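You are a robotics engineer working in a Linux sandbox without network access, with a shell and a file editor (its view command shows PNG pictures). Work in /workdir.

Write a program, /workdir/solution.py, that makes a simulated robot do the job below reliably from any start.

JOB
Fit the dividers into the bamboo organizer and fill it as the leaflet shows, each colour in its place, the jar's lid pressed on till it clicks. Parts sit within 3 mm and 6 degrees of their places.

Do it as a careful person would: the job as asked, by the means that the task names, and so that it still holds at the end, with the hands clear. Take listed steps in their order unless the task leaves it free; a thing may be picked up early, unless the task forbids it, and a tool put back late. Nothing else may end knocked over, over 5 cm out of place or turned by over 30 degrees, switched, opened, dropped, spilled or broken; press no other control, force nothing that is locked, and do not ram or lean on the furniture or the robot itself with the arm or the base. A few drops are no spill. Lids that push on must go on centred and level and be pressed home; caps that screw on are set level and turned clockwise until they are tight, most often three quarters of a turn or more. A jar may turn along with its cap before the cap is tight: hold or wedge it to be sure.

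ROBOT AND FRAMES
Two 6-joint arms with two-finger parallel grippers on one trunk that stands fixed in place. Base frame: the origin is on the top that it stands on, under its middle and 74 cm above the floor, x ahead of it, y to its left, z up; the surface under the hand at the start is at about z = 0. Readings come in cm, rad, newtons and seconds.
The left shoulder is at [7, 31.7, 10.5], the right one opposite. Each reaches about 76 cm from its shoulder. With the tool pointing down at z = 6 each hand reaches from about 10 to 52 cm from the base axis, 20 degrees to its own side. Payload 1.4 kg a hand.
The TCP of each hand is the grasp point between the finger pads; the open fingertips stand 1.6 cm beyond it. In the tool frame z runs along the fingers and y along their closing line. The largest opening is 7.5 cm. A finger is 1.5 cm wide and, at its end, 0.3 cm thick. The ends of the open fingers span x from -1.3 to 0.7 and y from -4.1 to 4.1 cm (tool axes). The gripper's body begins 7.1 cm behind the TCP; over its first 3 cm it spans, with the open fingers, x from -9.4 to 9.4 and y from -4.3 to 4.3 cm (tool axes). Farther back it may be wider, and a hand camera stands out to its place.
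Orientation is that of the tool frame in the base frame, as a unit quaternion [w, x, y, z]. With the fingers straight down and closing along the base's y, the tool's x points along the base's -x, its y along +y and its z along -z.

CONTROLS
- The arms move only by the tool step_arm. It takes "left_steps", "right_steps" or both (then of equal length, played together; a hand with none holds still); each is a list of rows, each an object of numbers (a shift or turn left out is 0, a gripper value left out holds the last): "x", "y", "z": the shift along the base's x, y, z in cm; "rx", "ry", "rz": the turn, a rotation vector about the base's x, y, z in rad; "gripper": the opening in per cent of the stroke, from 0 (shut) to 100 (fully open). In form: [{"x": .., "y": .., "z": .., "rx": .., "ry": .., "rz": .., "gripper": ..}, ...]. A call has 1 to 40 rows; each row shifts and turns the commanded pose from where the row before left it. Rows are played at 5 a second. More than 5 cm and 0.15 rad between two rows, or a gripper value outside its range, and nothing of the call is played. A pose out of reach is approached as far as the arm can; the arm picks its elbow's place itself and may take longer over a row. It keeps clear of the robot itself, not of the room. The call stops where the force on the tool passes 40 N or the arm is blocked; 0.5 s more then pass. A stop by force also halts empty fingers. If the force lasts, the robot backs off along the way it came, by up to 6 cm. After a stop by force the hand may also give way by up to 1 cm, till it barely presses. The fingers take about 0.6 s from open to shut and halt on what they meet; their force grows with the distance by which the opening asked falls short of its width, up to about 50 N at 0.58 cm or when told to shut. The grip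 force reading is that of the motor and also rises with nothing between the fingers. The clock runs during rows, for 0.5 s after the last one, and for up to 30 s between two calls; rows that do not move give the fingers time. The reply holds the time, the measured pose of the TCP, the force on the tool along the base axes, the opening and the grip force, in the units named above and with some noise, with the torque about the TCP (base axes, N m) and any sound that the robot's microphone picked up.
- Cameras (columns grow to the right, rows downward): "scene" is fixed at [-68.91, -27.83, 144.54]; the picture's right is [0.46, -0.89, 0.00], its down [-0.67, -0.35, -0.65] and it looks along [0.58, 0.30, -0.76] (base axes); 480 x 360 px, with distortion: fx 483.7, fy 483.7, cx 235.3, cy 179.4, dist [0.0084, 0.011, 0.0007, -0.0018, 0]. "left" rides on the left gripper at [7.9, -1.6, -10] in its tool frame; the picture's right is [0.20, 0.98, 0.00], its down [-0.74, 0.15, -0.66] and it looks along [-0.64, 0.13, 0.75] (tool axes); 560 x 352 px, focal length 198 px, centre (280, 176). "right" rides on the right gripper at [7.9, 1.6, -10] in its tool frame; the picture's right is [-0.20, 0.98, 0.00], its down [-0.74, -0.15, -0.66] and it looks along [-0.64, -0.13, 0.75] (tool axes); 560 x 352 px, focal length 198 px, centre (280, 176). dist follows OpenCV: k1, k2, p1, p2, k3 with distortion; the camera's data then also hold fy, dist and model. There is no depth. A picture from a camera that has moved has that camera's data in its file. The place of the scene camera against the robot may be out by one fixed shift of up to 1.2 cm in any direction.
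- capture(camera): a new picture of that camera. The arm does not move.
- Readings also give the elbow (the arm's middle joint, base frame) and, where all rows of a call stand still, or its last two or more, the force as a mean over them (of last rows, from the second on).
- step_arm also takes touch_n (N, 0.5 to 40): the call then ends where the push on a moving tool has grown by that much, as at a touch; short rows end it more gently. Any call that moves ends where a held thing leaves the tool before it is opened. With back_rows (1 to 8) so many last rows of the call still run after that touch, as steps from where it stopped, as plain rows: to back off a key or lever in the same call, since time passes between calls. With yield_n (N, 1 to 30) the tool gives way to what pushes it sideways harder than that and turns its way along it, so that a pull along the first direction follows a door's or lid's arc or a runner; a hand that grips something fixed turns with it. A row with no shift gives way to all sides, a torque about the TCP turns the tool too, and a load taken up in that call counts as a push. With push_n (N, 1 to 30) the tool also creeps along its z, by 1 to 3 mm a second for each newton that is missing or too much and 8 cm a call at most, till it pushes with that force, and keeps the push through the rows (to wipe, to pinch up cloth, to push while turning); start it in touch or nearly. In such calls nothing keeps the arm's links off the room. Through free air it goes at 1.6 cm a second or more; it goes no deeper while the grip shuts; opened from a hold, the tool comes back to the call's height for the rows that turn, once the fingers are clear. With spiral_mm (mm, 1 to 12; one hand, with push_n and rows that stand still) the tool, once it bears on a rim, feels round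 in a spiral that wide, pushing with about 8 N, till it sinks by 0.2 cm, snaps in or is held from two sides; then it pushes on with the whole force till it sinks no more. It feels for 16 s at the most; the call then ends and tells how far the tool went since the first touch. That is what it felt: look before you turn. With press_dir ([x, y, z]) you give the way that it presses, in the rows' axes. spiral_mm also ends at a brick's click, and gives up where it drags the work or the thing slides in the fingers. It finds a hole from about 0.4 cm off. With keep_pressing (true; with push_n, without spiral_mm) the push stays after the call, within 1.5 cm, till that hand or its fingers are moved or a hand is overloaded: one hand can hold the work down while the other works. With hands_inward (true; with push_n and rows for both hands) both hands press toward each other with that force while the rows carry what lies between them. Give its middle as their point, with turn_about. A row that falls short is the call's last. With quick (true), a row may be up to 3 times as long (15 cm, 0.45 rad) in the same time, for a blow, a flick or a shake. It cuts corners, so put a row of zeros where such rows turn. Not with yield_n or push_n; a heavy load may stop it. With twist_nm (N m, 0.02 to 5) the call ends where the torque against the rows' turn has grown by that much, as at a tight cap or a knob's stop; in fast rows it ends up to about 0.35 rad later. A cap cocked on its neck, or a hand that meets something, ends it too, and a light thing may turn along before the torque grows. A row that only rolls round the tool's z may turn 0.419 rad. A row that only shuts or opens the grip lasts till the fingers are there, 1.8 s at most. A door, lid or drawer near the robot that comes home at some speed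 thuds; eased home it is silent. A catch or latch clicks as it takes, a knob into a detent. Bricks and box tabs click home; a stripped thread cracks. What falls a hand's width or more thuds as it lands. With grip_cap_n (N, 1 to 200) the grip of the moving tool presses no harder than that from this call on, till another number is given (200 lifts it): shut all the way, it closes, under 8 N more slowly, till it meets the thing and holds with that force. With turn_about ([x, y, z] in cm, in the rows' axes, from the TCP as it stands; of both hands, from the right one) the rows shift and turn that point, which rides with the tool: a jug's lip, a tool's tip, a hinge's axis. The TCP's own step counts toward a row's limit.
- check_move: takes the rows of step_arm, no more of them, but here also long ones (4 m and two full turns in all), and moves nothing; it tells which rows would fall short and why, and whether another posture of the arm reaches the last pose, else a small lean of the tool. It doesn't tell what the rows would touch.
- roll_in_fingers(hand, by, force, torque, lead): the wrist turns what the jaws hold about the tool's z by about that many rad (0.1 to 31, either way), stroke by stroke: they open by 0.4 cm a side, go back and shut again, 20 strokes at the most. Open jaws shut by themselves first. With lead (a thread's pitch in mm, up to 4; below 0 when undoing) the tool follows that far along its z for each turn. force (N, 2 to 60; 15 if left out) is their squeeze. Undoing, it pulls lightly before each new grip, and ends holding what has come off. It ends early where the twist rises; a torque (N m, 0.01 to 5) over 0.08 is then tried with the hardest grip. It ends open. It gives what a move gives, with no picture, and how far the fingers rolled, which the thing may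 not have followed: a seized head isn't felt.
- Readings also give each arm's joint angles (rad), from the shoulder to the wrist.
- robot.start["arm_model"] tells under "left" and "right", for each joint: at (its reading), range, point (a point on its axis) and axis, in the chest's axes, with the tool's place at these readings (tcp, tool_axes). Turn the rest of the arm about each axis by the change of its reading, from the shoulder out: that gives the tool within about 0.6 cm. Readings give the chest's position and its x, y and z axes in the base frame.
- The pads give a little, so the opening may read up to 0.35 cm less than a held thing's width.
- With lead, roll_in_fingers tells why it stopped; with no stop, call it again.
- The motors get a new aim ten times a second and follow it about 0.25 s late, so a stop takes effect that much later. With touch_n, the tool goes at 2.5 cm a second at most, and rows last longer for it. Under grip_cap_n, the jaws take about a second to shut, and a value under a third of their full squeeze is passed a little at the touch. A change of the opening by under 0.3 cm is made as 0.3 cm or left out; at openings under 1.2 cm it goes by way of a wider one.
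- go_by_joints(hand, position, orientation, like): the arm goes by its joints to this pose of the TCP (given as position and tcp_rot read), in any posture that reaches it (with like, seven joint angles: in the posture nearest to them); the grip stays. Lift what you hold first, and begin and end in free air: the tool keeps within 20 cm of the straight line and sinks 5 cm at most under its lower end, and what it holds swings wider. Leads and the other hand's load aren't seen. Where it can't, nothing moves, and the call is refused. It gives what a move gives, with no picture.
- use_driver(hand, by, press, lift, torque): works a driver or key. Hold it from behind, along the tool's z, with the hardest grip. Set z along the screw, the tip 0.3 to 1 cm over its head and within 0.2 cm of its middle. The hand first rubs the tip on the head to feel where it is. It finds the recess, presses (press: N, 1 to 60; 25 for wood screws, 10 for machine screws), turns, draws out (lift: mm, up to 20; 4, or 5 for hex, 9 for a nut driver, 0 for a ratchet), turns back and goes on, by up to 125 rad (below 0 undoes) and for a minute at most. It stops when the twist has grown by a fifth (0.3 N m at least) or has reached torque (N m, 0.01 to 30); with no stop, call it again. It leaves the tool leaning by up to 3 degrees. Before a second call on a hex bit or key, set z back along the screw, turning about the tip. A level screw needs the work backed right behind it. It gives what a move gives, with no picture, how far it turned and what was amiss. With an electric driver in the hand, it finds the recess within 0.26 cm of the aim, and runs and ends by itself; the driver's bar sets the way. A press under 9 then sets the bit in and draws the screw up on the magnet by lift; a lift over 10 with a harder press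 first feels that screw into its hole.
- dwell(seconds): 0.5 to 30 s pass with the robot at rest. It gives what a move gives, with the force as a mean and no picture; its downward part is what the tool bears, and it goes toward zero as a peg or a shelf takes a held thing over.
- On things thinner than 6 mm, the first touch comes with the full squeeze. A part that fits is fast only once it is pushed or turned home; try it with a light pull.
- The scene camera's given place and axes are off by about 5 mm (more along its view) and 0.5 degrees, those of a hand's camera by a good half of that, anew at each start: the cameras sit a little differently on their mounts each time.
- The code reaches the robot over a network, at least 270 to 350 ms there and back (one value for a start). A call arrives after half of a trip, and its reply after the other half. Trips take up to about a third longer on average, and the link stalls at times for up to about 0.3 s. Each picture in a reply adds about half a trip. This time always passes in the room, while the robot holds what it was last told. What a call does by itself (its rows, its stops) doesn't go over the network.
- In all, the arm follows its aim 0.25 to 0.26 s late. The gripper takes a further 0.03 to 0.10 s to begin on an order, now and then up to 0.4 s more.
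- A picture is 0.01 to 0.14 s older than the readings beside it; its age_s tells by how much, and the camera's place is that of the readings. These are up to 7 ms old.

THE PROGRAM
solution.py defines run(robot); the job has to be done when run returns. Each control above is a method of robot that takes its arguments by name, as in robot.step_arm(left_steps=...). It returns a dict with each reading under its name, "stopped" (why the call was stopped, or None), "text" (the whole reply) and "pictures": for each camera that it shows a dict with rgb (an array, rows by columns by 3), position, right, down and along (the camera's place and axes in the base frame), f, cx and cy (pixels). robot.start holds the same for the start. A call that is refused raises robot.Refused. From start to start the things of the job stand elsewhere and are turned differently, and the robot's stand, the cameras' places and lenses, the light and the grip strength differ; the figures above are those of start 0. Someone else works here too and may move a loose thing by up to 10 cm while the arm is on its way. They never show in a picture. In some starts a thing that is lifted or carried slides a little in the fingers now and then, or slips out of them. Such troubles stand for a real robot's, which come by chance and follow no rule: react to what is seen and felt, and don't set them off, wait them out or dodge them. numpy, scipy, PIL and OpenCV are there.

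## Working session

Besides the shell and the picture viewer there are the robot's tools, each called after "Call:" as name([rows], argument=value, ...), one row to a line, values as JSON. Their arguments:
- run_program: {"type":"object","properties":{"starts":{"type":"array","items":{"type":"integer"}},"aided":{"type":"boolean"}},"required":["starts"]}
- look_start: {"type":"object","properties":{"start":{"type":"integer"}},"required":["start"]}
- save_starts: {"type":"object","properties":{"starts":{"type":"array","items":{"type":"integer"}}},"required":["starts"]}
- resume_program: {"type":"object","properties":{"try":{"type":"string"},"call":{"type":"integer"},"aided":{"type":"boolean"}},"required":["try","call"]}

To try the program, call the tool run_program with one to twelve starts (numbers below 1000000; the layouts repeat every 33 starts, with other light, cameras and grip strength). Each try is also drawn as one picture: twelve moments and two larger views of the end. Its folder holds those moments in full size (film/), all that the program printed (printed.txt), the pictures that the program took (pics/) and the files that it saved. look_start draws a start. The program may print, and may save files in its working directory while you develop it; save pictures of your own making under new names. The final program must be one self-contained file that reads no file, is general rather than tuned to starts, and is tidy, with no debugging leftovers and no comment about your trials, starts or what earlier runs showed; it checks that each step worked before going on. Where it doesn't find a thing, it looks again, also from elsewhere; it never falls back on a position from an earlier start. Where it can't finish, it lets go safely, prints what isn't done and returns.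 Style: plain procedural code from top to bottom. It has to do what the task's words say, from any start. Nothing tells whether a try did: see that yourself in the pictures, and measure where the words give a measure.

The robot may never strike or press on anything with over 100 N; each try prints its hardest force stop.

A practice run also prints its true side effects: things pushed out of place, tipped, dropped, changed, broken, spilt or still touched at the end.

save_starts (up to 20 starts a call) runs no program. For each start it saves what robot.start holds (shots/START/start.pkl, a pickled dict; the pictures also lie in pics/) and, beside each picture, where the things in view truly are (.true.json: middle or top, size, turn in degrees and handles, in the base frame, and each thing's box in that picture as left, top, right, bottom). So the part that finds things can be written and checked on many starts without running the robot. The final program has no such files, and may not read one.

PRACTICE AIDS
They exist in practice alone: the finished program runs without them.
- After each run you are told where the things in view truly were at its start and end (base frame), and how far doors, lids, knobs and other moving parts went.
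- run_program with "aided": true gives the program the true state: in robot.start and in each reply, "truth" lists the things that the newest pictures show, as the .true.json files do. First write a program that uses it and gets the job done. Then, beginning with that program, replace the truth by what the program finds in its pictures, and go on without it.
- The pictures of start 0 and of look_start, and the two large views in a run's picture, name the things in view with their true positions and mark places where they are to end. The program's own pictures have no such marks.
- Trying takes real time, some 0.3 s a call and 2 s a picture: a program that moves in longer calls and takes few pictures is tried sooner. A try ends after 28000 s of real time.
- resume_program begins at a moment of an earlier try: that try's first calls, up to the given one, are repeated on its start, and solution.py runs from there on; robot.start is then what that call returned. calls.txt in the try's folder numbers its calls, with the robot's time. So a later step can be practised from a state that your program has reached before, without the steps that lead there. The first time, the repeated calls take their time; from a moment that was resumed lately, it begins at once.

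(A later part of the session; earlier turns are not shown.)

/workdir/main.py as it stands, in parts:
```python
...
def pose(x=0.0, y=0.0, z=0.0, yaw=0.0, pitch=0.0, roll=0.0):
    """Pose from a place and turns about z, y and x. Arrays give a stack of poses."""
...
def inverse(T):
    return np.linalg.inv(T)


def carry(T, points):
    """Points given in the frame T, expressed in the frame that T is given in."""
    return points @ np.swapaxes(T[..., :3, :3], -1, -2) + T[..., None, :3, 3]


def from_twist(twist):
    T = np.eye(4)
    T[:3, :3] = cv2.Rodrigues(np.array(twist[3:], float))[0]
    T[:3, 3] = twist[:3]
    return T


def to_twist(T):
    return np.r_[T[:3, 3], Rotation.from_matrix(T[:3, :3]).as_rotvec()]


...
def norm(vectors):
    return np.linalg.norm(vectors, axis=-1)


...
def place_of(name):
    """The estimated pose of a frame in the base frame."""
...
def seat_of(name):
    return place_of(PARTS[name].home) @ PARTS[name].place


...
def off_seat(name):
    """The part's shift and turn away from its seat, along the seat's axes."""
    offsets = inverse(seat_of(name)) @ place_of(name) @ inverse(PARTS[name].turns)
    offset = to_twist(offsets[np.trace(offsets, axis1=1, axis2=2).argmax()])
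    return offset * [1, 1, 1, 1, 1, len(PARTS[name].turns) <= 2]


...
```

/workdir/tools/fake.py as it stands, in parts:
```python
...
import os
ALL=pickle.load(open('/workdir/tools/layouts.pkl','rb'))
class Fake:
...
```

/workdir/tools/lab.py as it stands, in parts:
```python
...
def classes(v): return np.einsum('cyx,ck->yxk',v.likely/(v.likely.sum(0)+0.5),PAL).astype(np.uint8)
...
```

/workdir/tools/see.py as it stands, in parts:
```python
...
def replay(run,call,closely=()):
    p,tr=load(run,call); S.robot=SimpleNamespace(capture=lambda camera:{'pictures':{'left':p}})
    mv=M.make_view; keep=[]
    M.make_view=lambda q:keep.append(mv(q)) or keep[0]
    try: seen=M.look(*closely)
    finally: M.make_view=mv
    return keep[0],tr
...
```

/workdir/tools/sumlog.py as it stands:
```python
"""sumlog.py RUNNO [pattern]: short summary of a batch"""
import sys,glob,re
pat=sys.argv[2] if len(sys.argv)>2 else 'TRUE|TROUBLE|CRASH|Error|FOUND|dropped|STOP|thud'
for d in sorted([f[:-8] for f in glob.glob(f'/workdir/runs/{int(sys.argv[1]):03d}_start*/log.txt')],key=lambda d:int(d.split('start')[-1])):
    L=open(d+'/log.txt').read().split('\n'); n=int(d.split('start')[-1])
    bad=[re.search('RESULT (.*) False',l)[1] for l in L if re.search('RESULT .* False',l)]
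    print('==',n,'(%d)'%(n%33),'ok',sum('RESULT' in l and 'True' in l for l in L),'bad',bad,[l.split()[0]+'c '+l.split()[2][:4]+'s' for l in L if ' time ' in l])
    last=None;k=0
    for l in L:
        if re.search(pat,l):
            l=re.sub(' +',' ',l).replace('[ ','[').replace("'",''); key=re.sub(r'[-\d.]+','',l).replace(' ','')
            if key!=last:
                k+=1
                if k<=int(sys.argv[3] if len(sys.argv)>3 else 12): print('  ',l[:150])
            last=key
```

Call:
run_program(starts=[56,94,91,86,45,34], aided=true)

```text
start 56: the program ran to its end; ended at 1126 s after 795 calls; force stops 0; side effects: none; picture: runs/027_start56/film.png
truly, at the start (base frame, cm): bamboo organizer middle [37.8, 25.4, 2.3], turned -150.0 degrees; long divider middle [56.8, 40.5, 2.5], turned -158.0 degrees; long divider middle [55.5, 43.7, 2.5], turned -158.0 degrees; cross divider middle [54.2, 46.8, 2.5], turned -158.0 degrees; cross divider middle [52.9, 49.9, 2.5], turned -158.0 degrees; short divider middle [51.6, 53.1, 2.5], turned -158.0 degrees; red nail polish middle [17.4, 21.9, 4.0], turned -112.0 degrees; teal nail polish middle [23.0, 16.1, 4.0], turned -160.0 degrees; yellow nail polish middle [12.1, 24.5, 4.0], turned -130.0 degrees; blue nail polish middle [10.2, 4.0, 4.0], turned -135.0 degrees; lipstick stand middle [30.6, 3.2, 2.7], turned -104.0 degrees; pink lipstick middle [44.4, 11.2, 3.6], turned -118.0 degrees; orange lipstick middle [21.1, 10.0, 3.6], turned -155.0 degrees; purple lipstick middle [13.8, 8.3, 3.6], turned -146.0 degrees; cotton swab jar middle [14.6, -4.3, 3.5], turned -146.0 degrees; jar lid middle [27.6, -12.0, 0.7], turned -149.0 degrees
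truly, at the end (base frame, cm): bamboo organizer middle [36.7, 25.3, 2.3], turned 159.0 degrees; long divider middle [36.3, 23.9, 2.5], turned 159.0 degrees; long divider middle [37.8, 28.0, 2.5], turned 159.0 degrees; cross divider middle [38.0, 24.7, 2.5], turned -110.0 degrees; cross divider middle [42.2, 23.2, 2.5], turned -110.0 degrees; short divider middle [31.8, 24.5, 2.5], turned -111.0 degrees; red nail polish middle [46.0, 27.3, 4.5], turned -112.0 degrees; teal nail polish middle [41.8, 28.9, 4.5], turned -160.0 degrees; yellow nail polish middle [44.8, 23.2, 4.5], turned 117.0 degrees; blue nail polish middle [40.3, 24.7, 4.5], turned -78.0 degrees; lipstick stand middle [34.3, 31.8, 3.2], turned -20.0 degrees; pink lipstick middle [37.4, 30.6, 6.9], turned -111.0 degrees; orange lipstick middle [34.2, 31.8, 6.9], turned -106.0 degrees; purple lipstick middle [31.0, 32.9, 6.9], turned -106.0 degrees; cotton swab jar middle [28.3, 23.9, 4.0], turned -136.0 degrees; jar lid middle [28.3, 23.9, 7.4], turned -148.0 degrees
All parts are in place.

start 94: the program ran to its end; ended at 1325 s after 915 calls; force stops 0; side effects: none; picture: runs/027_start94/film.png
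truly, at the start (base frame, cm): bamboo organizer middle [38.5, 22.8, 2.3], turned -135.0 degrees; long divider middle [63.9, 32.9, 2.5], turned -139.0 degrees; long divider middle [61.7, 35.4, 2.5], turned -139.0 degrees; cross divider middle [59.4, 38.0, 2.5], turned -139.0 degrees; cross divider middle [57.2, 40.6, 2.5], turned -139.0 degrees; short divider middle [55.0, 43.1, 2.5], turned -139.0 degrees; red nail polish middle [19.1, 23.6, 4.0], turned -160.0 degrees; teal nail polish middle [11.7, 21.9, 4.0], turned -127.0 degrees; yellow nail polish middle [14.5, 15.3, 4.0], turned -145.0 degrees; blue nail polish middle [9.8, 8.1, 4.0], turned -171.0 degrees; lipstick stand middle [32.9, 2.0, 2.7], turned -149.0 degrees; pink lipstick middle [26.5, 14.9, 3.6], turned -100.0 degrees; orange lipstick middle [23.4, 10.3, 3.6], turned -141.0 degrees; purple lipstick middle [21.9, 5.5, 3.6], turned -101.0 degrees; cotton swab jar middle [13.7, -3.3, 3.5], turned -149.0 degrees; jar lid middle [25.8, -8.1, 0.7], turned -106.0 degrees
truly, at the end (base frame, cm): bamboo organizer middle [37.7, 23.3, 2.3], turned 154.0 degrees; long divider middle [37.2, 22.1, 2.5], turned 154.0 degrees; long divider middle [39.0, 26.0, 2.5], turned 154.0 degrees; cross divider middle [39.0, 22.7, 2.5], turned -116.0 degrees; cross divider middle [42.9, 20.7, 2.5], turned -116.0 degrees; short divider middle [32.8, 23.1, 2.5], turned -116.0 degrees; red nail polish middle [47.2, 24.5, 4.5], turned -161.0 degrees; teal nail polish middle [43.0, 26.6, 4.5], turned 99.0 degrees; yellow nail polish middle [45.2, 20.6, 4.5], turned -148.0 degrees; blue nail polish middle [41.3, 22.6, 4.5], turned -128.0 degrees; lipstick stand middle [35.9, 30.1, 3.2], turned 154.0 degrees; pink lipstick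 middle [39.0, 28.6, 6.9], turned -90.0 degrees; orange lipstick middle [35.8, 30.1, 6.9], turned -82.0 degrees; purple lipstick middle [32.8, 31.6, 6.9], turned -39.0 degrees; cotton swab jar middle [29.2, 22.8, 4.0], turned -137.0 degrees; jar lid middle [29.2, 22.8, 7.4], turned -107.0 degrees
All parts are in place.

start 91: the program ran to its end; ended at 980 s after 677 calls; force stops 0; side effects: none; picture: runs/027_start91/film.png
truly, at the start (base frame, cm): bamboo organizer middle [41.1, 22.2, 2.3], turned -152.0 degrees; long divider middle [57.4, 47.3, 2.5], turned -128.0 degrees; long divider middle [54.7, 49.4, 2.5], turned -128.0 degrees; cross divider middle [52.0, 51.5, 2.5], turned -128.0 degrees; cross divider middle [49.4, 53.6, 2.5], turned -128.0 degrees; short divider middle [46.7, 55.7, 2.5], turned -128.0 degrees; red nail polish middle [22.8, 32.3, 4.0], turned -102.0 degrees; teal nail polish middle [15.0, 25.5, 4.0], turned -128.0 degrees; yellow nail polish middle [18.3, 20.1, 4.0], turned -142.0 degrees; blue nail polish middle [14.7, 9.0, 4.0], turned -149.0 degrees; lipstick stand middle [30.3, 2.4, 2.7], turned -127.0 degrees; pink lipstick middle [26.3, 12.8, 3.6], turned -135.0 degrees; orange lipstick middle [22.5, 10.1, 3.6], turned -135.0 degrees; purple lipstick middle [22.3, 4.8, 3.6], turned -134.0 degrees; cotton swab jar middle [14.7, -0.4, 3.5], turned -121.0 degrees; jar lid middle [27.9, -10.5, 0.7], turned -157.0 degrees
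truly, at the end (base frame, cm): bamboo organizer middle [38.6, 22.6, 2.3], turned 152.0 degrees; long divider middle [37.9, 21.3, 2.5], turned 152.0 degrees; long divider middle [40.0, 25.2, 2.5], turned 152.0 degrees; cross divider middle [39.8, 21.8, 2.5], turned -118.0 degrees; cross divider middle [43.7, 19.7, 2.5], turned -118.0 degrees; short divider middle [33.6, 22.5, 2.5], turned -118.0 degrees; red nail polish middle [47.9, 23.3, 4.5], turned -133.0 degrees; teal nail polish middle [44.4, 25.3, 4.5], turned -41.0 degrees; yellow nail polish middle [45.9, 19.5, 4.5], turned -149.0 degrees; blue nail polish middle [42.0, 21.6, 4.5], turned -122.0 degrees; lipstick stand middle [37.0, 29.4, 3.2], turned -28.0 degrees; pink lipstick middle [39.9, 27.8, 6.9], turned -131.0 degrees; orange lipstick middle [36.9, 29.3, 6.9], turned -76.0 degrees; purple lipstick middle [34.0, 31.0, 6.9], turned -94.0 degrees; cotton swab jar middle [30.0, 22.4, 4.0], turned -104.0 degrees; jar lid middle [30.0, 22.4, 7.4], turned -160.0 degrees
All parts are in place.

start 86: the program ran to its end; ended at 1168 s after 785 calls; force stops 0; side effects: none; picture: runs/027_start86/film.png
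truly, at the start (base frame, cm): bamboo organizer middle [43.5, 19.8, 2.3], turned -138.0 degrees; long divider middle [65.6, 40.1, 2.5], turned -127.0 degrees; long divider middle [62.9, 42.2, 2.5], turned -127.0 degrees; cross divider middle [60.2, 44.2, 2.5], turned -127.0 degrees; cross divider middle [57.5, 46.3, 2.5], turned -127.0 degrees; short divider middle [54.8, 48.4, 2.5], turned -127.0 degrees; red nail polish middle [22.9, 22.3, 4.0], turned -112.0 degrees; teal nail polish middle [11.9, 19.8, 4.0], turned -132.0 degrees; yellow nail polish middle [15.2, 24.9, 4.0], turned -107.0 degrees; blue nail polish middle [16.6, 14.8, 4.0], turned -160.0 degrees; lipstick stand middle [32.1, 3.7, 2.7], turned -151.0 degrees; pink lipstick middle [31.4, 11.7, 3.6], turned -161.0 degrees; orange lipstick middle [25.2, 8.7, 3.6], turned -126.0 degrees; purple lipstick middle [20.5, -0.7, 3.6], turned -117.0 degrees; cotton swab jar middle [15.2, -4.0, 3.5], turned -135.0 degrees; jar lid middle [23.2, -9.5, 0.7], turned -163.0 degrees
truly, at the end (base frame, cm): bamboo organizer middle [39.0, 22.9, 2.3], turned 152.0 degrees; long divider middle [38.4, 21.7, 2.5], turned 152.0 degrees; long divider middle [40.4, 25.6, 2.5], turned 152.0 degrees; cross divider middle [40.3, 22.4, 2.5], turned -118.0 degrees; cross divider middle [44.2, 20.3, 2.5], turned -118.0 degrees; short divider middle [34.1, 22.8, 2.5], turned -117.0 degrees; red nail polish middle [48.5, 23.8, 4.5], turned -107.0 degrees; teal nail polish middle [44.6, 25.9, 4.5], turned -105.0 degrees; yellow nail polish middle [46.4, 20.2, 4.5], turned 99.0 degrees; blue nail polish middle [42.6, 22.0, 4.5], turned -152.0 degrees; lipstick stand middle [37.4, 29.7, 3.2], turned 152.0 degrees; pink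 lipstick middle [40.3, 28.2, 6.9], turned -150.0 degrees; orange lipstick middle [37.4, 29.7, 6.9], turned -101.0 degrees; purple lipstick middle [34.3, 31.3, 6.9], turned -67.0 degrees; cotton swab jar middle [30.4, 22.6, 4.0], turned -42.0 degrees; jar lid middle [30.4, 22.6, 7.4], turned -161.0 degrees
All parts are in place.

start 45: the program ran to its end; ended at 1359 s after 945 calls; force stops 0; side effects: none; picture: runs/027_start45/film.png
truly, at the start (base frame, cm): bamboo organizer middle [39.3, 27.3, 2.3], turned -138.0 degrees; long divider middle [64.0, 40.9, 2.5], turned -138.0 degrees; long divider middle [61.7, 43.4, 2.5], turned -138.0 degrees; cross divider middle [59.4, 45.9, 2.5], turned -138.0 degrees; cross divider middle [57.1, 48.4, 2.5], turned -138.0 degrees; short divider middle [54.8, 50.9, 2.5], turned -138.0 degrees; red nail polish middle [18.4, 24.7, 4.0], turned -110.0 degrees; teal nail polish middle [23.1, 19.6, 4.0], turned -131.0 degrees; yellow nail polish middle [13.0, 22.1, 4.0], turned -137.0 degrees; blue nail polish middle [11.4, 4.0, 4.0], turned -100.0 degrees; lipstick stand middle [29.0, 4.1, 2.7], turned -137.0 degrees; pink lipstick middle [28.1, 14.1, 3.6], turned -138.0 degrees; orange lipstick middle [20.0, 12.2, 3.6], turned -123.0 degrees; purple lipstick middle [21.3, 5.4, 3.6], turned -148.0 degrees; cotton swab jar middle [17.5, -1.6, 3.5], turned -132.0 degrees; jar lid middle [24.5, -10.1, 0.7], turned -142.0 degrees
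truly, at the end (base frame, cm): bamboo organizer middle [38.0, 27.5, 2.3], turned 159.0 degrees; long divider middle [37.5, 26.2, 2.5], turned 159.0 degrees; long divider middle [39.1, 30.3, 2.5], turned 159.0 degrees; cross divider middle [39.3, 27.0, 2.5], turned -111.0 degrees; cross divider middle [43.4, 25.5, 2.5], turned -111.0 degrees; short divider middle [33.1, 26.9, 2.5], turned -111.0 degrees; red nail polish middle [47.2, 29.6, 4.5], turned -11.0 degrees; teal nail polish middle [43.0, 31.2, 4.5], turned -149.0 degrees; yellow nail polish middle [45.8, 25.6, 4.5], turned 103.0 degrees; blue nail polish middle [41.5, 27.0, 4.5], turned -56.0 degrees; lipstick stand middle [35.6, 34.1, 3.2], turned 159.0 degrees; pink lipstick middle [38.7, 32.9, 6.9], turned -100.0 degrees; orange lipstick middle [35.6, 34.1, 6.9], turned -68.0 degrees; purple lipstick middle [32.4, 35.3, 6.9], turned -122.0 degrees; cotton swab jar middle [29.5, 26.4, 4.0], turned -125.0 degrees; jar lid middle [29.5, 26.4, 7.4], turned -122.0 degrees
All parts are in place.

start 34: the program ran to its end; ended at 1149 s after 825 calls; force stops 0; side effects: none; picture: runs/027_start34/film.png
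truly, at the start (base frame, cm): bamboo organizer middle [42.3, 19.9, 2.3], turned -139.0 degrees; long divider middle [63.4, 33.6, 2.5], turned -142.0 degrees; long divider middle [61.4, 36.3, 2.5], turned -142.0 degrees; cross divider middle [59.3, 39.0, 2.5], turned -142.0 degrees; cross divider middle [57.2, 41.7, 2.5], turned -142.0 degrees; short divider middle [55.1, 44.4, 2.5], turned -142.0 degrees; red nail polish middle [29.0, 26.2, 4.0], turned -131.0 degrees; teal nail polish middle [16.4, 26.1, 4.0], turned -149.0 degrees; yellow nail polish middle [24.4, 15.4, 4.0], turned -133.0 degrees; blue nail polish middle [9.7, 12.8, 4.0], turned -122.0 degrees; lipstick stand middle [30.3, 3.9, 2.7], turned -127.0 degrees; pink lipstick middle [24.2, 24.3, 3.6], turned -144.0 degrees; orange lipstick middle [23.8, 6.8, 3.6], turned -145.0 degrees; purple lipstick middle [20.6, 1.1, 3.6], turned -165.0 degrees; cotton swab jar middle [12.9, -4.2, 3.5], turned -142.0 degrees; jar lid middle [20.4, -7.7, 0.7], turned -127.0 degrees
truly, at the end (base frame, cm): bamboo organizer middle [40.4, 18.1, 2.3], turned 146.0 degrees; long divider middle [39.5, 17.1, 2.5], turned 146.0 degrees; long divider middle [42.1, 20.7, 2.5], turned 146.0 degrees; cross divider middle [41.5, 17.4, 2.5], turned -124.0 degrees; cross divider middle [45.2, 14.9, 2.5], turned -124.0 degrees; short divider middle [35.4, 18.8, 2.5], turned -124.0 degrees; red nail polish middle [49.9, 18.0, 4.5], turned -125.0 degrees; teal nail polish middle [46.2, 20.5, 4.5], turned -87.0 degrees; yellow nail polish middle [47.4, 14.3, 4.5], turned -120.0 degrees; blue nail polish middle [43.6, 16.8, 4.5], turned -121.0 degrees; lipstick stand middle [39.5, 25.1, 3.2], turned -35.0 degrees; pink lipstick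 middle [42.2, 23.1, 6.9], turned -139.0 degrees; orange lipstick middle [39.5, 25.1, 6.9], turned -114.0 degrees; purple lipstick middle [36.7, 27.0, 6.9], turned -173.0 degrees; cotton swab jar middle [31.7, 18.8, 4.0], turned -137.0 degrees; jar lid middle [31.7, 18.8, 7.4], turned -129.0 degrees
All parts are in place.
```

```bash
cd /workdir; ls runs/027_start56 | grep -v look_ | head -40; python3 tools/sumlog.py 27 'TRUE|TROUBLE|CRASH|Error|FOUND|dropped|STOP|thud|caught|check' 14; du -sh runs; df -h /workdir | tail -1
```

```text
calls.txt
film
film.png
log.txt
pics
printed.txt
snap_arranged.pkl
snap_blue_polish.pkl
snap_end.pkl
snap_first_cross_divider.pkl
snap_first_long_divider.pkl
snap_jar.pkl
snap_lid.pkl
snap_orange_lipstick.pkl
snap_pink_lipstick.pkl
snap_purple_lipstick.pkl
snap_red_polish.pkl
snap_second_cross_divider.pkl
snap_second_long_divider.pkl
snap_short_divider.pkl
snap_stand.pkl
snap_survey.pkl
snap_teal_polish.pkl
snap_yellow_polish.pkl
solution.py
== 34 (1) ok 15 bad [] ['825c 1305s']
    51 TRUE moved bamboo organizer [42.3 19.9 2.3] -> [40.6 18.1 2.3] tilt 0
    577 TROUBLE pink lipstick the pink lipstick or its place has moved at [put_in, <genexpr>, goes_in, line_up]
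    580 TRUE inhand pink lipstick [0.58 -0.18 -0.5 ] tilt 1 (-17) op 1.89
    585 TROUBLE pink lipstick the pink lipstick or its place has moved at [put_in, <genexpr>, goes_in, line_up]
    588 TRUE inhand pink lipstick [0.43 0. -0.43] tilt 9 (-11) op 1.89
    603 TRUE moved pink lipstick [49.1 30.5 4.2] -> [49.5 30.2 3.6] tilt 0
== 45 (12) ok 15 bad [] ['945c 1432s']
    51 TRUE moved bamboo organizer [39.3 27.3 2.3] -> [38.2 27.4 2.3] tilt 0
    163 caught second long divider [-0.76 -0.27 3.45 0. 0.08 0. ] None
    197 TROUBLE first cross divider the first cross divider is not where it was at [pick_up, grasp, close_on]
    348 caught short divider [-0.17 0.07 4.15 0.01 0.07 0. ] None
    370 TRUE inhand short divider [-0.27 -0.61 -0.08] tilt 4 (-4) op 0.32
    380 caught short divider [0.05 -0.13 3.96 0. 0.06 0.01] None
    384 TRUE inhand short divider [-0.25 -0.62 -0.02] tilt 3 (-5) op 0.32
    398 caught short divider [-0.19 0.05 3.97 0. 0.07 0. ] None
    403 TRUE inhand short divider [-0.2 -0.43 -0.07] tilt 4 (-4) op 0.32
    415 caught short divider [0.06 0.05 3.99 -0. 0.07 -0. ] None
    419 TRUE inhand short divider [-0.16 -0.52 -0.07] tilt 3 (-5) op 0.32
    432 caught short divider [-0.03 -0.24 3.95 0. 0.06 0. ] None
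    437 TRUE inhand short divider [-0.21 -0.67 -0.09] tilt 3 (-5) op 0.32
    447 caught short divider [-0.21 0.25 3.94 0. 0.06 -0. ] None
== 56 (23) ok 15 bad [] ['795c 1281s']
    54 TRUE moved bamboo organizer [37.8 25.4 2.3] -> [36.7 25.7 2.3] tilt 0
    92 TRUE inhand first long divider [-0.02 -0.26 0.15] tilt 5 (4) op 0.31
    92 caught first long divider [-0.41 -0.14 3.23 0. 0.09 0.01] None
    124 TRUE inhand first long divider [-0.32 -0.23 0.38] tilt 1 (-0) op 0.31
    124 caught first long divider [-0.16 -0.17 3.81 -0.01 0.04 0. ] None
    148 TRUE inhand first long divider [-0.64 -0.13 0.2 ] tilt 12 (11) op 0.31
== 86 (20) ok 15 bad [] ['785c 1303s']
    68 TRUE moved bamboo organizer [43.5 19.8 2.3] -> [39.2 22.8 2.3] tilt 0
    425 check row 13 (row 13: the arm would meet the robots body; short by 0.3 cm and 0.0 rad; 
    698 TRUE moved cotton swab jar [15.2 -4. 3.5] -> [14.1 -13.4 3.5] tilt 0
    698 FOUND jar [15.09 -3.98 -0. ] -> [14.03 -13.36 -0. ]
== 91 (25) ok 15 bad [] ['677c 1150s']
    51 TRUE moved bamboo organizer [41.1 22.2 2.3] -> [38.6 22.7 2.3] tilt 0
== 94 (28) ok 15 bad [] ['915c 1356s']
    54 TRUE moved bamboo organizer [38.5 22.8 2.3] -> [37.8 23.8 2.3] tilt 0
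    115 TRUE inhand first long divider [0.16 0.1 -0.04] tilt 6 (4) op 0.3
    115 caught first long divider [-0.57 -0.12 3.13 0. 0.11 0. ] None
    388 check row 13 (row 13: the arm would meet the robots body; short by 0.3 cm and 0.0 rad; 
    392 check row 10, 11, 12, 13, 14 (row 10: the arm would meet the robots body; short by 1.5 
    393 check row 13 (row 13: the arm would meet the robots body; short by 0.5 cm and 0.0 rad; 
    395 check row 13, 14 (row 13: the arm would meet the robots body; short by 0.7 cm and 0.0 r
    396 check row 9, 10, 11, 13, 14 (row 9: the arm would meet the robots body; short by 0.9 cm
    397 check row 9, 10, 11, 12, 13, 14 (row 9: the arm would meet the robots body; short by 1.
    398 check row 9, 10, 11, 13, 14 (row 9: the arm would meet the robots body; short by 0.4 cm
    399 check row 13, 14 (row 13: the arm would meet the robots body; short by 0.8 cm and 0.0 r
    400 check row 10, 13, 14 (row 10: the arm would meet the robots body; short by 1.0 cm and 0
    401 check row 13, 14 (row 13: the arm would meet the robots body; short by 0.5 cm and 0.0 r
    402 check row 8, 9, 10, 11, 12, 13, 14 (row 8: the arm would meet the robots body; short by
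5.6G	runs
/dev/vda        252G  8.2G   73G  11% /
```

View /workdir/runs/027_start45/film.png

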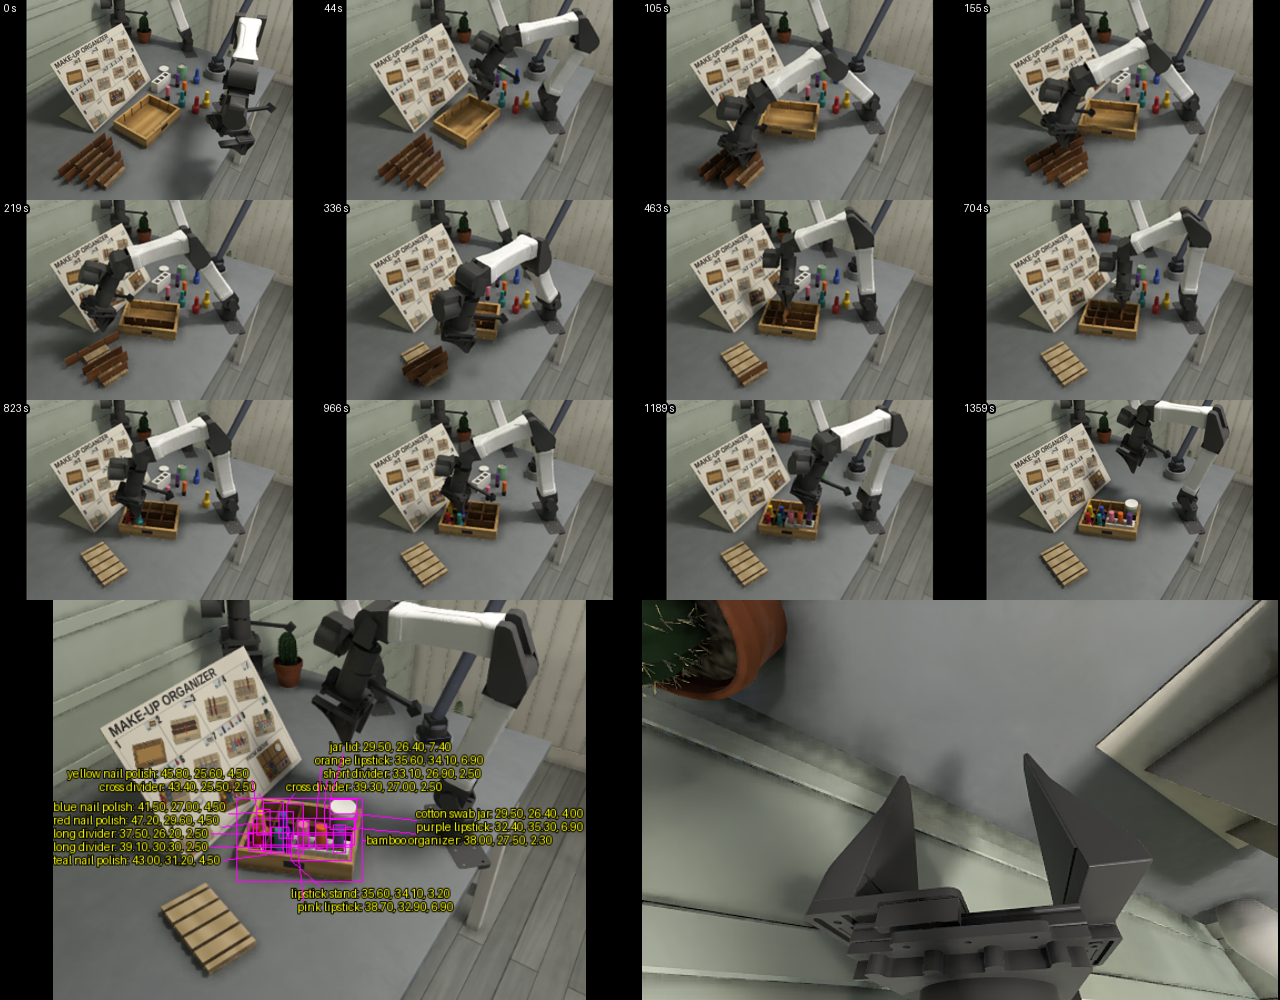

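```bash
cd /workdir; export OMP_NUM_THREADS=1; awk '$1>=318 && $1<=400' runs/027_start45/log.txt | grep -v ' start \|lower' | sed 's/  */ /g' | cut -c1-150 | head -40; cd tools; python3 see.py 027_start45 334 340 347 370 k=2 crop=130,40,450,260 n=2
```

```text
 318 grip short divider cost 2.2 [ 1.58 -0. 3.8 ] tilt 24
 330 closed short divider 0.32 50.9
 342 over short divider [-0.2 -0. 5.26 0.09 8.04 0.23] None
 348 caught short divider [-0.17 0.07 4.15 0.01 0.07 0. ] None
 359 over short divider [-0.25 0.14 5.1 -0.05 7.89 0.15] None
 365 caught short divider [-0.29 0.11 3.96 0.01 0.07 0. ] None
 370 TRUE inhand short divider [-0.27 -0.61 -0.08] tilt 4 (-4) op 0.32
 373 TRUE inhand short divider [-0.29 -0.67 -0.11] tilt 4 (-4) op 0.32
 374 over short divider [-0.25 -0.13 5.1 0.06 7.81 0.09] None
 380 caught short divider [ 0.05 -0.13 3.96 0. 0.06 0.01] None
 384 TRUE inhand short divider [-0.25 -0.62 -0.02] tilt 3 (-5) op 0.32
 388 TRUE inhand short divider [-0.27 -0.6 -0.07] tilt 4 (-4) op 0.32
 392 over short divider [-0.24 0.06 5.14 -0.1 7.77 -0.13] None
 398 caught short divider [-0.19 0.05 3.97 0. 0.07 0. ] None
334 seen ['rack', 'short divider'] lost set()
340 seen ['organizer', 'rack', 'red polish', 'teal polish'] lost set()
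347 seen ['organizer', 'rack', 'red polish', 'teal polish'] lost set()
370 seen ['organizer', 'rack', 'red polish', 'teal polish'] lost set()
```

View /workdir/v/a.png

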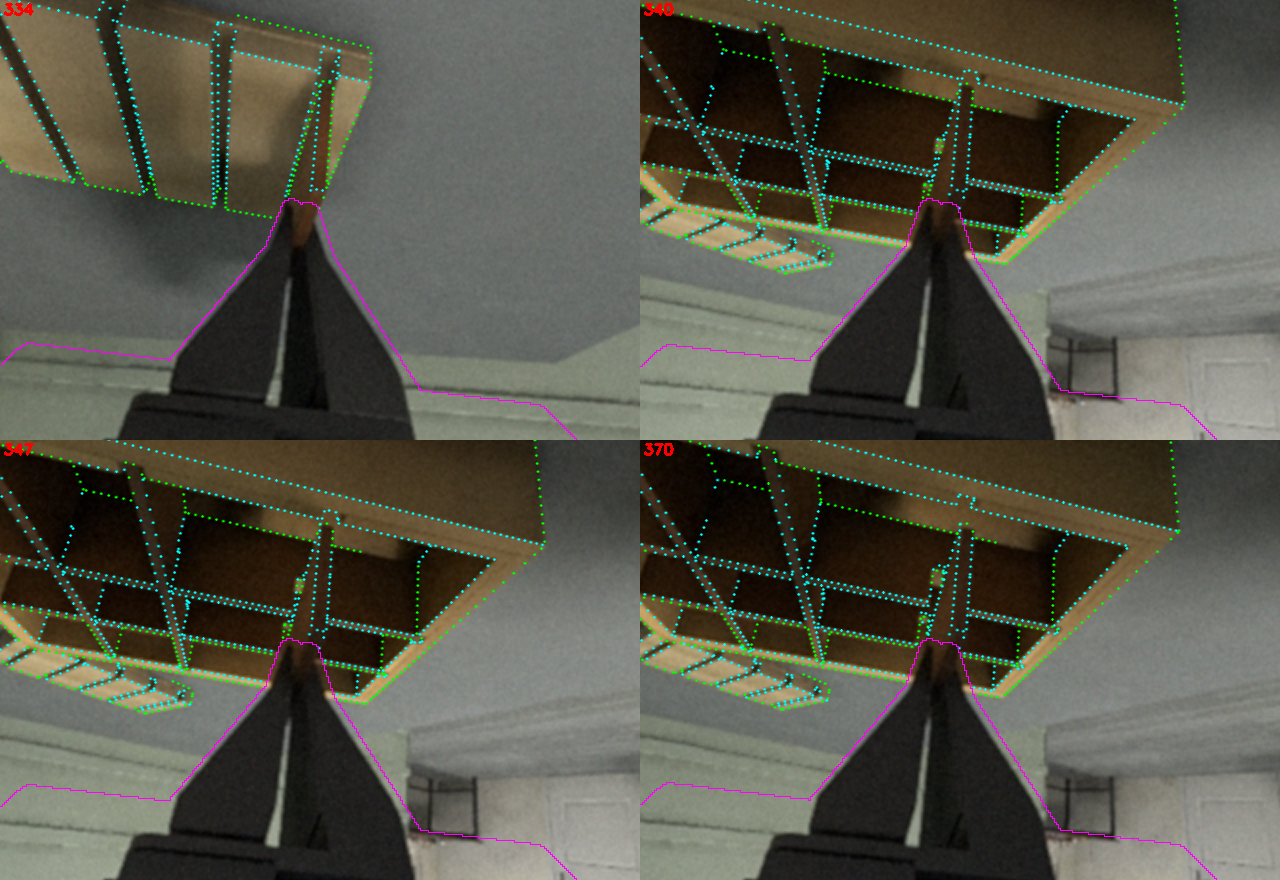

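```bash
cd /workdir; export OMP_NUM_THREADS=1; awk '$1>=330 && $1<=366' runs/027_start45/log.txt | sed 's/  */ /g' | cut -c1-150 | head -40; awk '$1>=447 && $1<=520' runs/027_start45/log.txt | grep -v ' start ' | sed 's/  */ /g' | cut -c1-150 | head -24; cat > /tmp/t.py <<'E'
import sys; sys.path.insert(0,'/workdir/tools')
from see import *
run=sys.argv[1]; name=sys.argv[2]
for c in map(int,sys.argv[3:]):
    v,tr=replay(run,c)
    tn=' '.join(name.split()[-2:])
    ts=[t for t in tr if t['name']==tn]; o=[t for t in tr if t['name']=='bamboo organizer']
    if not o: print(c,'no org'); continue
    O=pose(*o[0]['centre'][:2],0,o[0]['yaw']*DEG); seat=O@PARTS[name].place
    est=carry(inverse(seat_of(name))@place_of(name),SHAPES[name].middle)[0]
    t=min(ts,key=lambda t:norm(t['centre']-place_of(name)[:3,3]))
    print(c,'true',carry(inverse(seat),np.array(t['centre']))[0],'tilt',t['tilt'],'yaw',(t['yaw']-o[0]['yaw'])%90,'est',est,off_seat(name)[3:]/DEG,name in v.seen)
E
python3 /tmp/t.py 027_start45 "short divider" 337 339 341 352 355 358 370
```

```text
 330 closed short divider 0.32 50.9
 342 over short divider [-0.2 -0. 5.26 0.09 8.04 0.23] None
 343 start short divider [-0.23 -0.01 5.09 0.09 8.04 0.23] [-0.27 -1.71 -0.23 0.3 -0.1 0.6 ]
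 344 start short divider [-0.19 -0.05 4.94 0.06 8.04 0.07] [-0.12 -1.55 -0.19 0.2 0.7 0.9 ]
 345 start short divider [-0.17 -0. 4.81 0.04 8.05 -0.03] [ 0.01 -1.43 -0.17 0.3 -0.6 -0.1 ]
 346 start short divider [-0.2 0.06 4.63 0.21 8.07 0.03] [ 0.19 -1.25 -0.2 0.2 -0.7 10.5 ]
 347 start short divider [-0.12 0.1 4.61 0.25 8.01 -0.24] [ 0.2 -1.23 -0.12 -0.7 -0.3 11.5 ]
 348 start short divider [-0.17 0.07 4.15 0.71 3.98 0.18] [ 0.3 -0.41 -0.17 1.3 1.1 13. ]
 348 caught short divider [-0.17 0.07 4.15 0.01 0.07 0. ] None
 359 over short divider [-0.25 0.14 5.1 -0.05 7.89 0.15] None
 360 start short divider [-0.16 0.09 4.9 -0.08 7.88 -0.01] [-0.1 -1.5 -0.16 0.5 -0.7 0.6 ]
 361 start short divider [-0.27 0.04 4.79 0.2 7.86 0.09] [ 0.01 -1.39 -0.27 0.1 0.7 -0.1 ]
 362 start short divider [-0.24 0.19 4.73 0.36 7.89 0.06] [ 0.07 -1.33 -0.24 -0.9 -0.5 -0.1 ]
 363 start short divider [-0.2 0.1 4.5 0.19 7.83 0.02] [ 0.29 -1.1 -0.2 0.5 0.8 9.1 ]
 364 start short divider [-0.17 0.13 4.52 0.09 8.16 -0.14] [ 0.3 -1.15 -0.17 -1.4 0.2 9.3 ]
 365 start short divider [-0.29 0.11 3.96 0.54 3.98 0.1 ] [ 0.5 -0.21 -0.29 0.4 0.2 12.5 ]
 365 caught short divider [-0.29 0.11 3.96 0.01 0.07 0. ] None
 447 caught short divider [-0.21 0.25 3.94 0. 0.06 -0. ] None
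 451 TRUE inhand short divider [-0.23 -0.64 -0.12] tilt 3 (-5) op 0.32
 454 TRUE inhand short divider [-0.22 -0.65 -0.11] tilt 3 (-5) op 0.32
 458 over short divider [-0.4 -0.28 5.19 0.14 7.98 0.14] None
 466 started short divider [-0.28 -0.01 2.85 0.04 1.01 0.03] [ 1.34 1.16 -0.28]
 467 lower short divider [2.51 2.69 0. ] [ 0.9 -0.4 0.1]
 468 lower short divider [2.24 2.43 1. ] [-0.1 -0.1 0.4]
 469 lower short divider [1.94 2.08 0. ] [ 0.5 -1.2 -0.3]
 470 lower short divider [1.64 1.79 0. ] [-0.8 0.4 -0.5]
 471 lower short divider [1.34 1.47 0. ] [-0.1 -0.9 0.7]
 472 lower short divider [0.79 0.99 0. ] [0. 1. 0.2]
 473 lower short divider [0.24 0.47 0. ] [-0.2 0. 0.1]
 474 lower short divider [-0.28 0.15 0. ] [-0.2 -2.2 7.2]
 479 SITS short divider [-0.05 0.04 0.08 0.7 0.34 0.1 ] 
 479 RESULT short divider True
 479 SNAP short_divider
 480 grip red polish cost 1.6 [-0.2 0.2 6.7] tilt 16
 492 closed red polish 1.68 27.1
 503 over red polish [ 0.02 0. 4.34 0.09 0.02 -0. ] None
 504 lower red polish [3.79 3.87 0. ] [0.5 1.3 0.5]
 505 lower red polish [3.24 3.29 0. ] [ 0.8 -0.9 -0.5]
 506 lower red polish [2.69 2.76 0. ] [0.4 0.4 0.3]
 507 lower red polish [2.14 2.23 0. ] [-1. -0.1 -0.7]
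 508 lower red polish [1.59 1.8 0. ] [ 0.5 0.3 -0.6]
337 true [0.29 0.18 7.5 ] tilt 7 yaw 1.0 est [0.06 0.1  7.49] [ 0.24  7.46 -0.17] False
339 true [0.29 0.18 7.5 ] tilt 7 yaw 1.0 est [0.06 0.1  7.49] [ 0.24  7.46 -0.17] False
341 true [0.38 0.22 7.1 ] tilt 7 yaw 1.0 est [0.14 0.08 7.01] [-0.04  8.07  0.02] False
352 true [0.29 0.18 7.6 ] tilt 5 yaw 1.0 est [0.02 0.12 7.54] [0.46 7.54 0.04] False
355 true [0.29 0.18 7.6 ] tilt 5 yaw 1.0 est [0.02 0.12 7.54] [0.46 7.54 0.04] False
358 true [0.25 0.28 7.1 ] tilt 6 yaw 1.0 est [-0.02  0.16  7.04] [-0.22  8.02 -0.24] False
370 true [ 0.4 -0.1  7.4] tilt 4 yaw 1.0 est [ 0.03 -0.18  7.4 ] [-0.11  8.06  0.23] False
```

```bash
cd /workdir; export OMP_NUM_THREADS=1; awk '$1>=556 && $1<=625' runs/027_start34/log.txt | grep -v ' start \|lower\|press' | sed 's/  */ /g' | cut -c1-170 | head -24; ls runs/027_start34/look_05[5-9]* | tr '\n' ' ' | sed 's/runs.027_start34.look_//g'; cd tools; python3 see.py 027_start34 572 575 577 580 585 588 k=2 crop=180,80,400,260 n=3 closely=stand
```

```text
 558 SITS stand [0.08 0.01 0.1 0.36 0.6 0.06] 
 558 RESULT stand True
 558 SNAP stand
 559 grip pink lipstick cost 0.4 [-0.2 0.2 6.1] tilt 16
 572 closed pink lipstick 1.89 26.3
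 577 TROUBLE pink lipstick the pink lipstick or its place has moved at ['put_in', '<genexpr>', 'goes_in', 'line_up']
 580 TRUE inhand pink lipstick [ 0.58 -0.18 -0.5 ] tilt 1 (-17) op 1.89
 583 TRUE inhand pink lipstick [ 0.39 -0.11 -0.7 ] tilt 8 (8) op 1.89
 585 TRUE inhand pink lipstick [ 0.44 -0.01 -0.61] tilt 8 (7) op 1.89
 585 TROUBLE pink lipstick the pink lipstick or its place has moved at ['put_in', '<genexpr>', 'goes_in', 'line_up']
 588 TRUE inhand pink lipstick [ 0.43 0. -0.43] tilt 9 (-11) op 1.89
 591 TRUE inhand pink lipstick [ 0.37 -0.09 -0.38] tilt 29 (29) op 1.89
 594 TRUE inhand pink lipstick [ 0.06 0.48 -0.34] tilt 5 (5) op 1.89
 603 TRUE moved pink lipstick [49.1 30.5 4.2] -> [49.5 30.2 3.6] tilt 0
 604 grip pink lipstick cost 0.5 [-0.29 0. 6.1 ] tilt 16
 615 closed pink lipstick 1.89 26.5
 624 over pink lipstick [ 0.01 0.06 2.96 0.13 -0.05 0. ] None
0558.pkl 0563.pkl 0566.pkl 0568.pkl 0570.pkl 0574.pkl 0577.pkl 0580.pkl 0583.pkl 0585.pkl 0588.pkl 0591.pkl 0594.pkl 572 seen ['jar', 'orange lipstick', 'organizer', 'pink lipstick', 'purple lipstick', 'rack', 'stand'] lost set()
575 seen ['jar', 'lid', 'orange lipstick', 'organizer', 'pink lipstick', 'purple lipstick', 'rack', 'stand'] lost set()
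577 seen ['organizer', 'pink lipstick', 'rack', 'stand'] lost set()
580 seen ['organizer', 'pink lipstick', 'rack', 'stand'] lost set()
585 seen ['organizer', 'pink lipstick', 'rack', 'stand'] lost set()
588 seen ['organizer', 'pink lipstick', 'rack', 'stand'] lost set()
```

View /workdir/v/a.png

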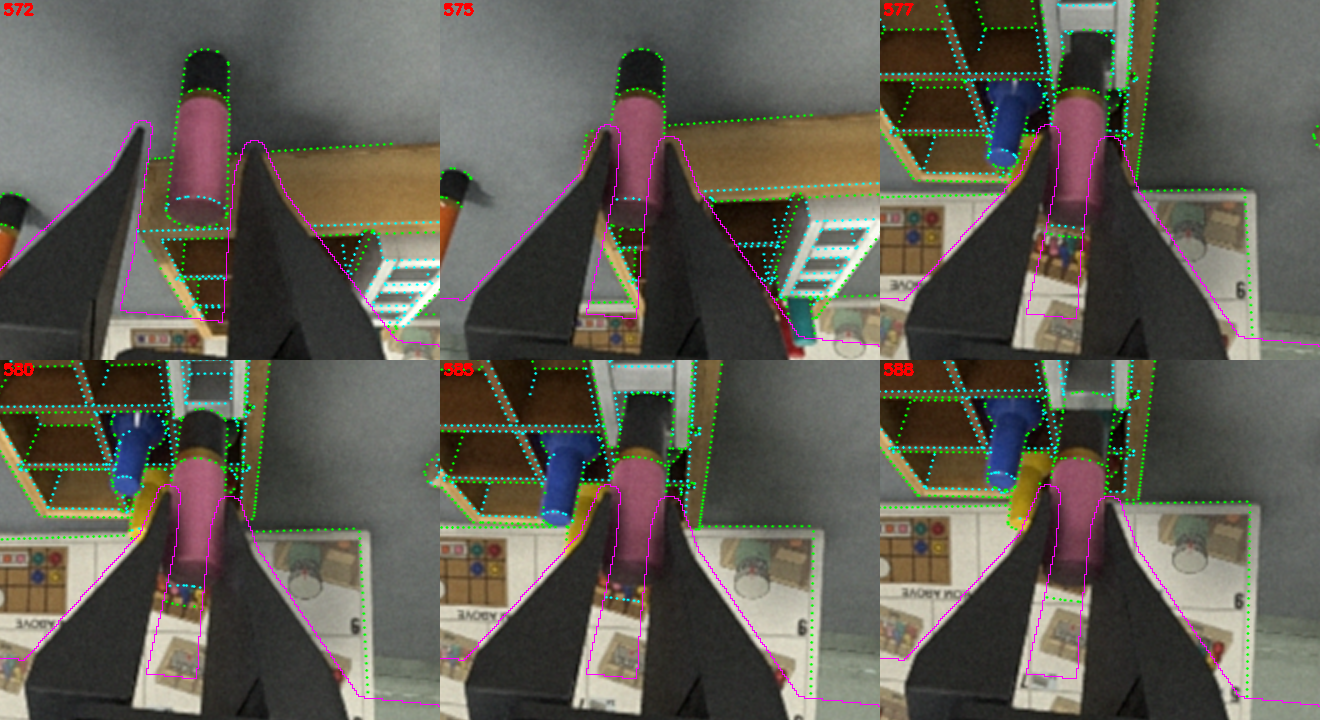

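```bash
cd /workdir; export OMP_NUM_THREADS=1; cat > /tmp/t2.py <<'E'
import sys; sys.path.insert(0,'/workdir/tools')
from see import *
run=sys.argv[1]
of=M.fit
def f(v,names):
    r=of(v,names)
    if names[0]==S.held and r: print('   share %.2f cre %.2f len %d score %.1f surprise %.0f'%(r.share,r.creases,r.length,r.score,r.surprise),'pitch %.0f'%(to_twist(S.grip@S.frames[S.held].local@from_twist(r.twist))[4]/DEG))
    return r
M.fit=f
for c in map(int,sys.argv[2:]):
    print(c); v,tr=replay(run,c,['stand'])
E
python3 /tmp/t2.py 027_start34 574 577; cd tools; python3 see.py 027_start34 577 k=3 crop=220,70,360,240 raw=1 closely=stand; python3 - <<'E'
from see import *
v,tr=replay('027_start34',577,['stand']); im=cv2.imread('/workdir/v/a.png'); c=cv2.resize(classes(v)[70:240,220:360],None,fx=3,fy=3,interpolation=0); cv2.imwrite('/workdir/v/a.png',np.hstack([im[:510,:840],c]))
E
```

```text
574
   share 0.96 cre 0.57 len 138 score 8.5 surprise 0 pitch 1
   share 0.98 cre 0.57 len 138 score 8.9 surprise 0 pitch 0
577
   share 0.67 cre 0.71 len 135 score 2.0 surprise 1 pitch -1
   share 0.36 cre 0.33 len 33 score -1.1 surprise 0 pitch -36
   share 0.31 cre 0.00 len 48 score -2.9 surprise 0 pitch -31
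   share 0.50 cre 0.20 len 102 score -2.3 surprise 4 pitch -20
   share 0.47 cre 0.33 len 90 score -1.3 surprise 2 pitch -15
   share 0.57 cre 0.40 len 120 score -0.2 surprise 2 pitch -7
   share 0.80 cre 0.20 len 132 score 2.7 surprise 2 pitch -2
   share 0.72 cre 0.67 len 129 score 3.2 surprise 0 pitch -2
   share 0.63 cre 1.00 len 147 score 1.7 surprise 1 pitch 3
   share 0.74 cre 1.00 len 162 score 4.6 surprise 2 pitch 12
   share 0.75 cre 0.83 len 156 score 3.7 surprise 2 pitch 13
   share 0.73 cre 0.00 len 168 score 3.1 surprise 5 pitch 21
   share 0.72 cre 0.00 len 159 score -0.0 surprise 9 pitch 24
   share 0.55 cre 0.00 len 198 score -4.1 surprise 4 pitch 36
577 seen ['organizer', 'pink lipstick', 'rack', 'stand'] lost set()
```

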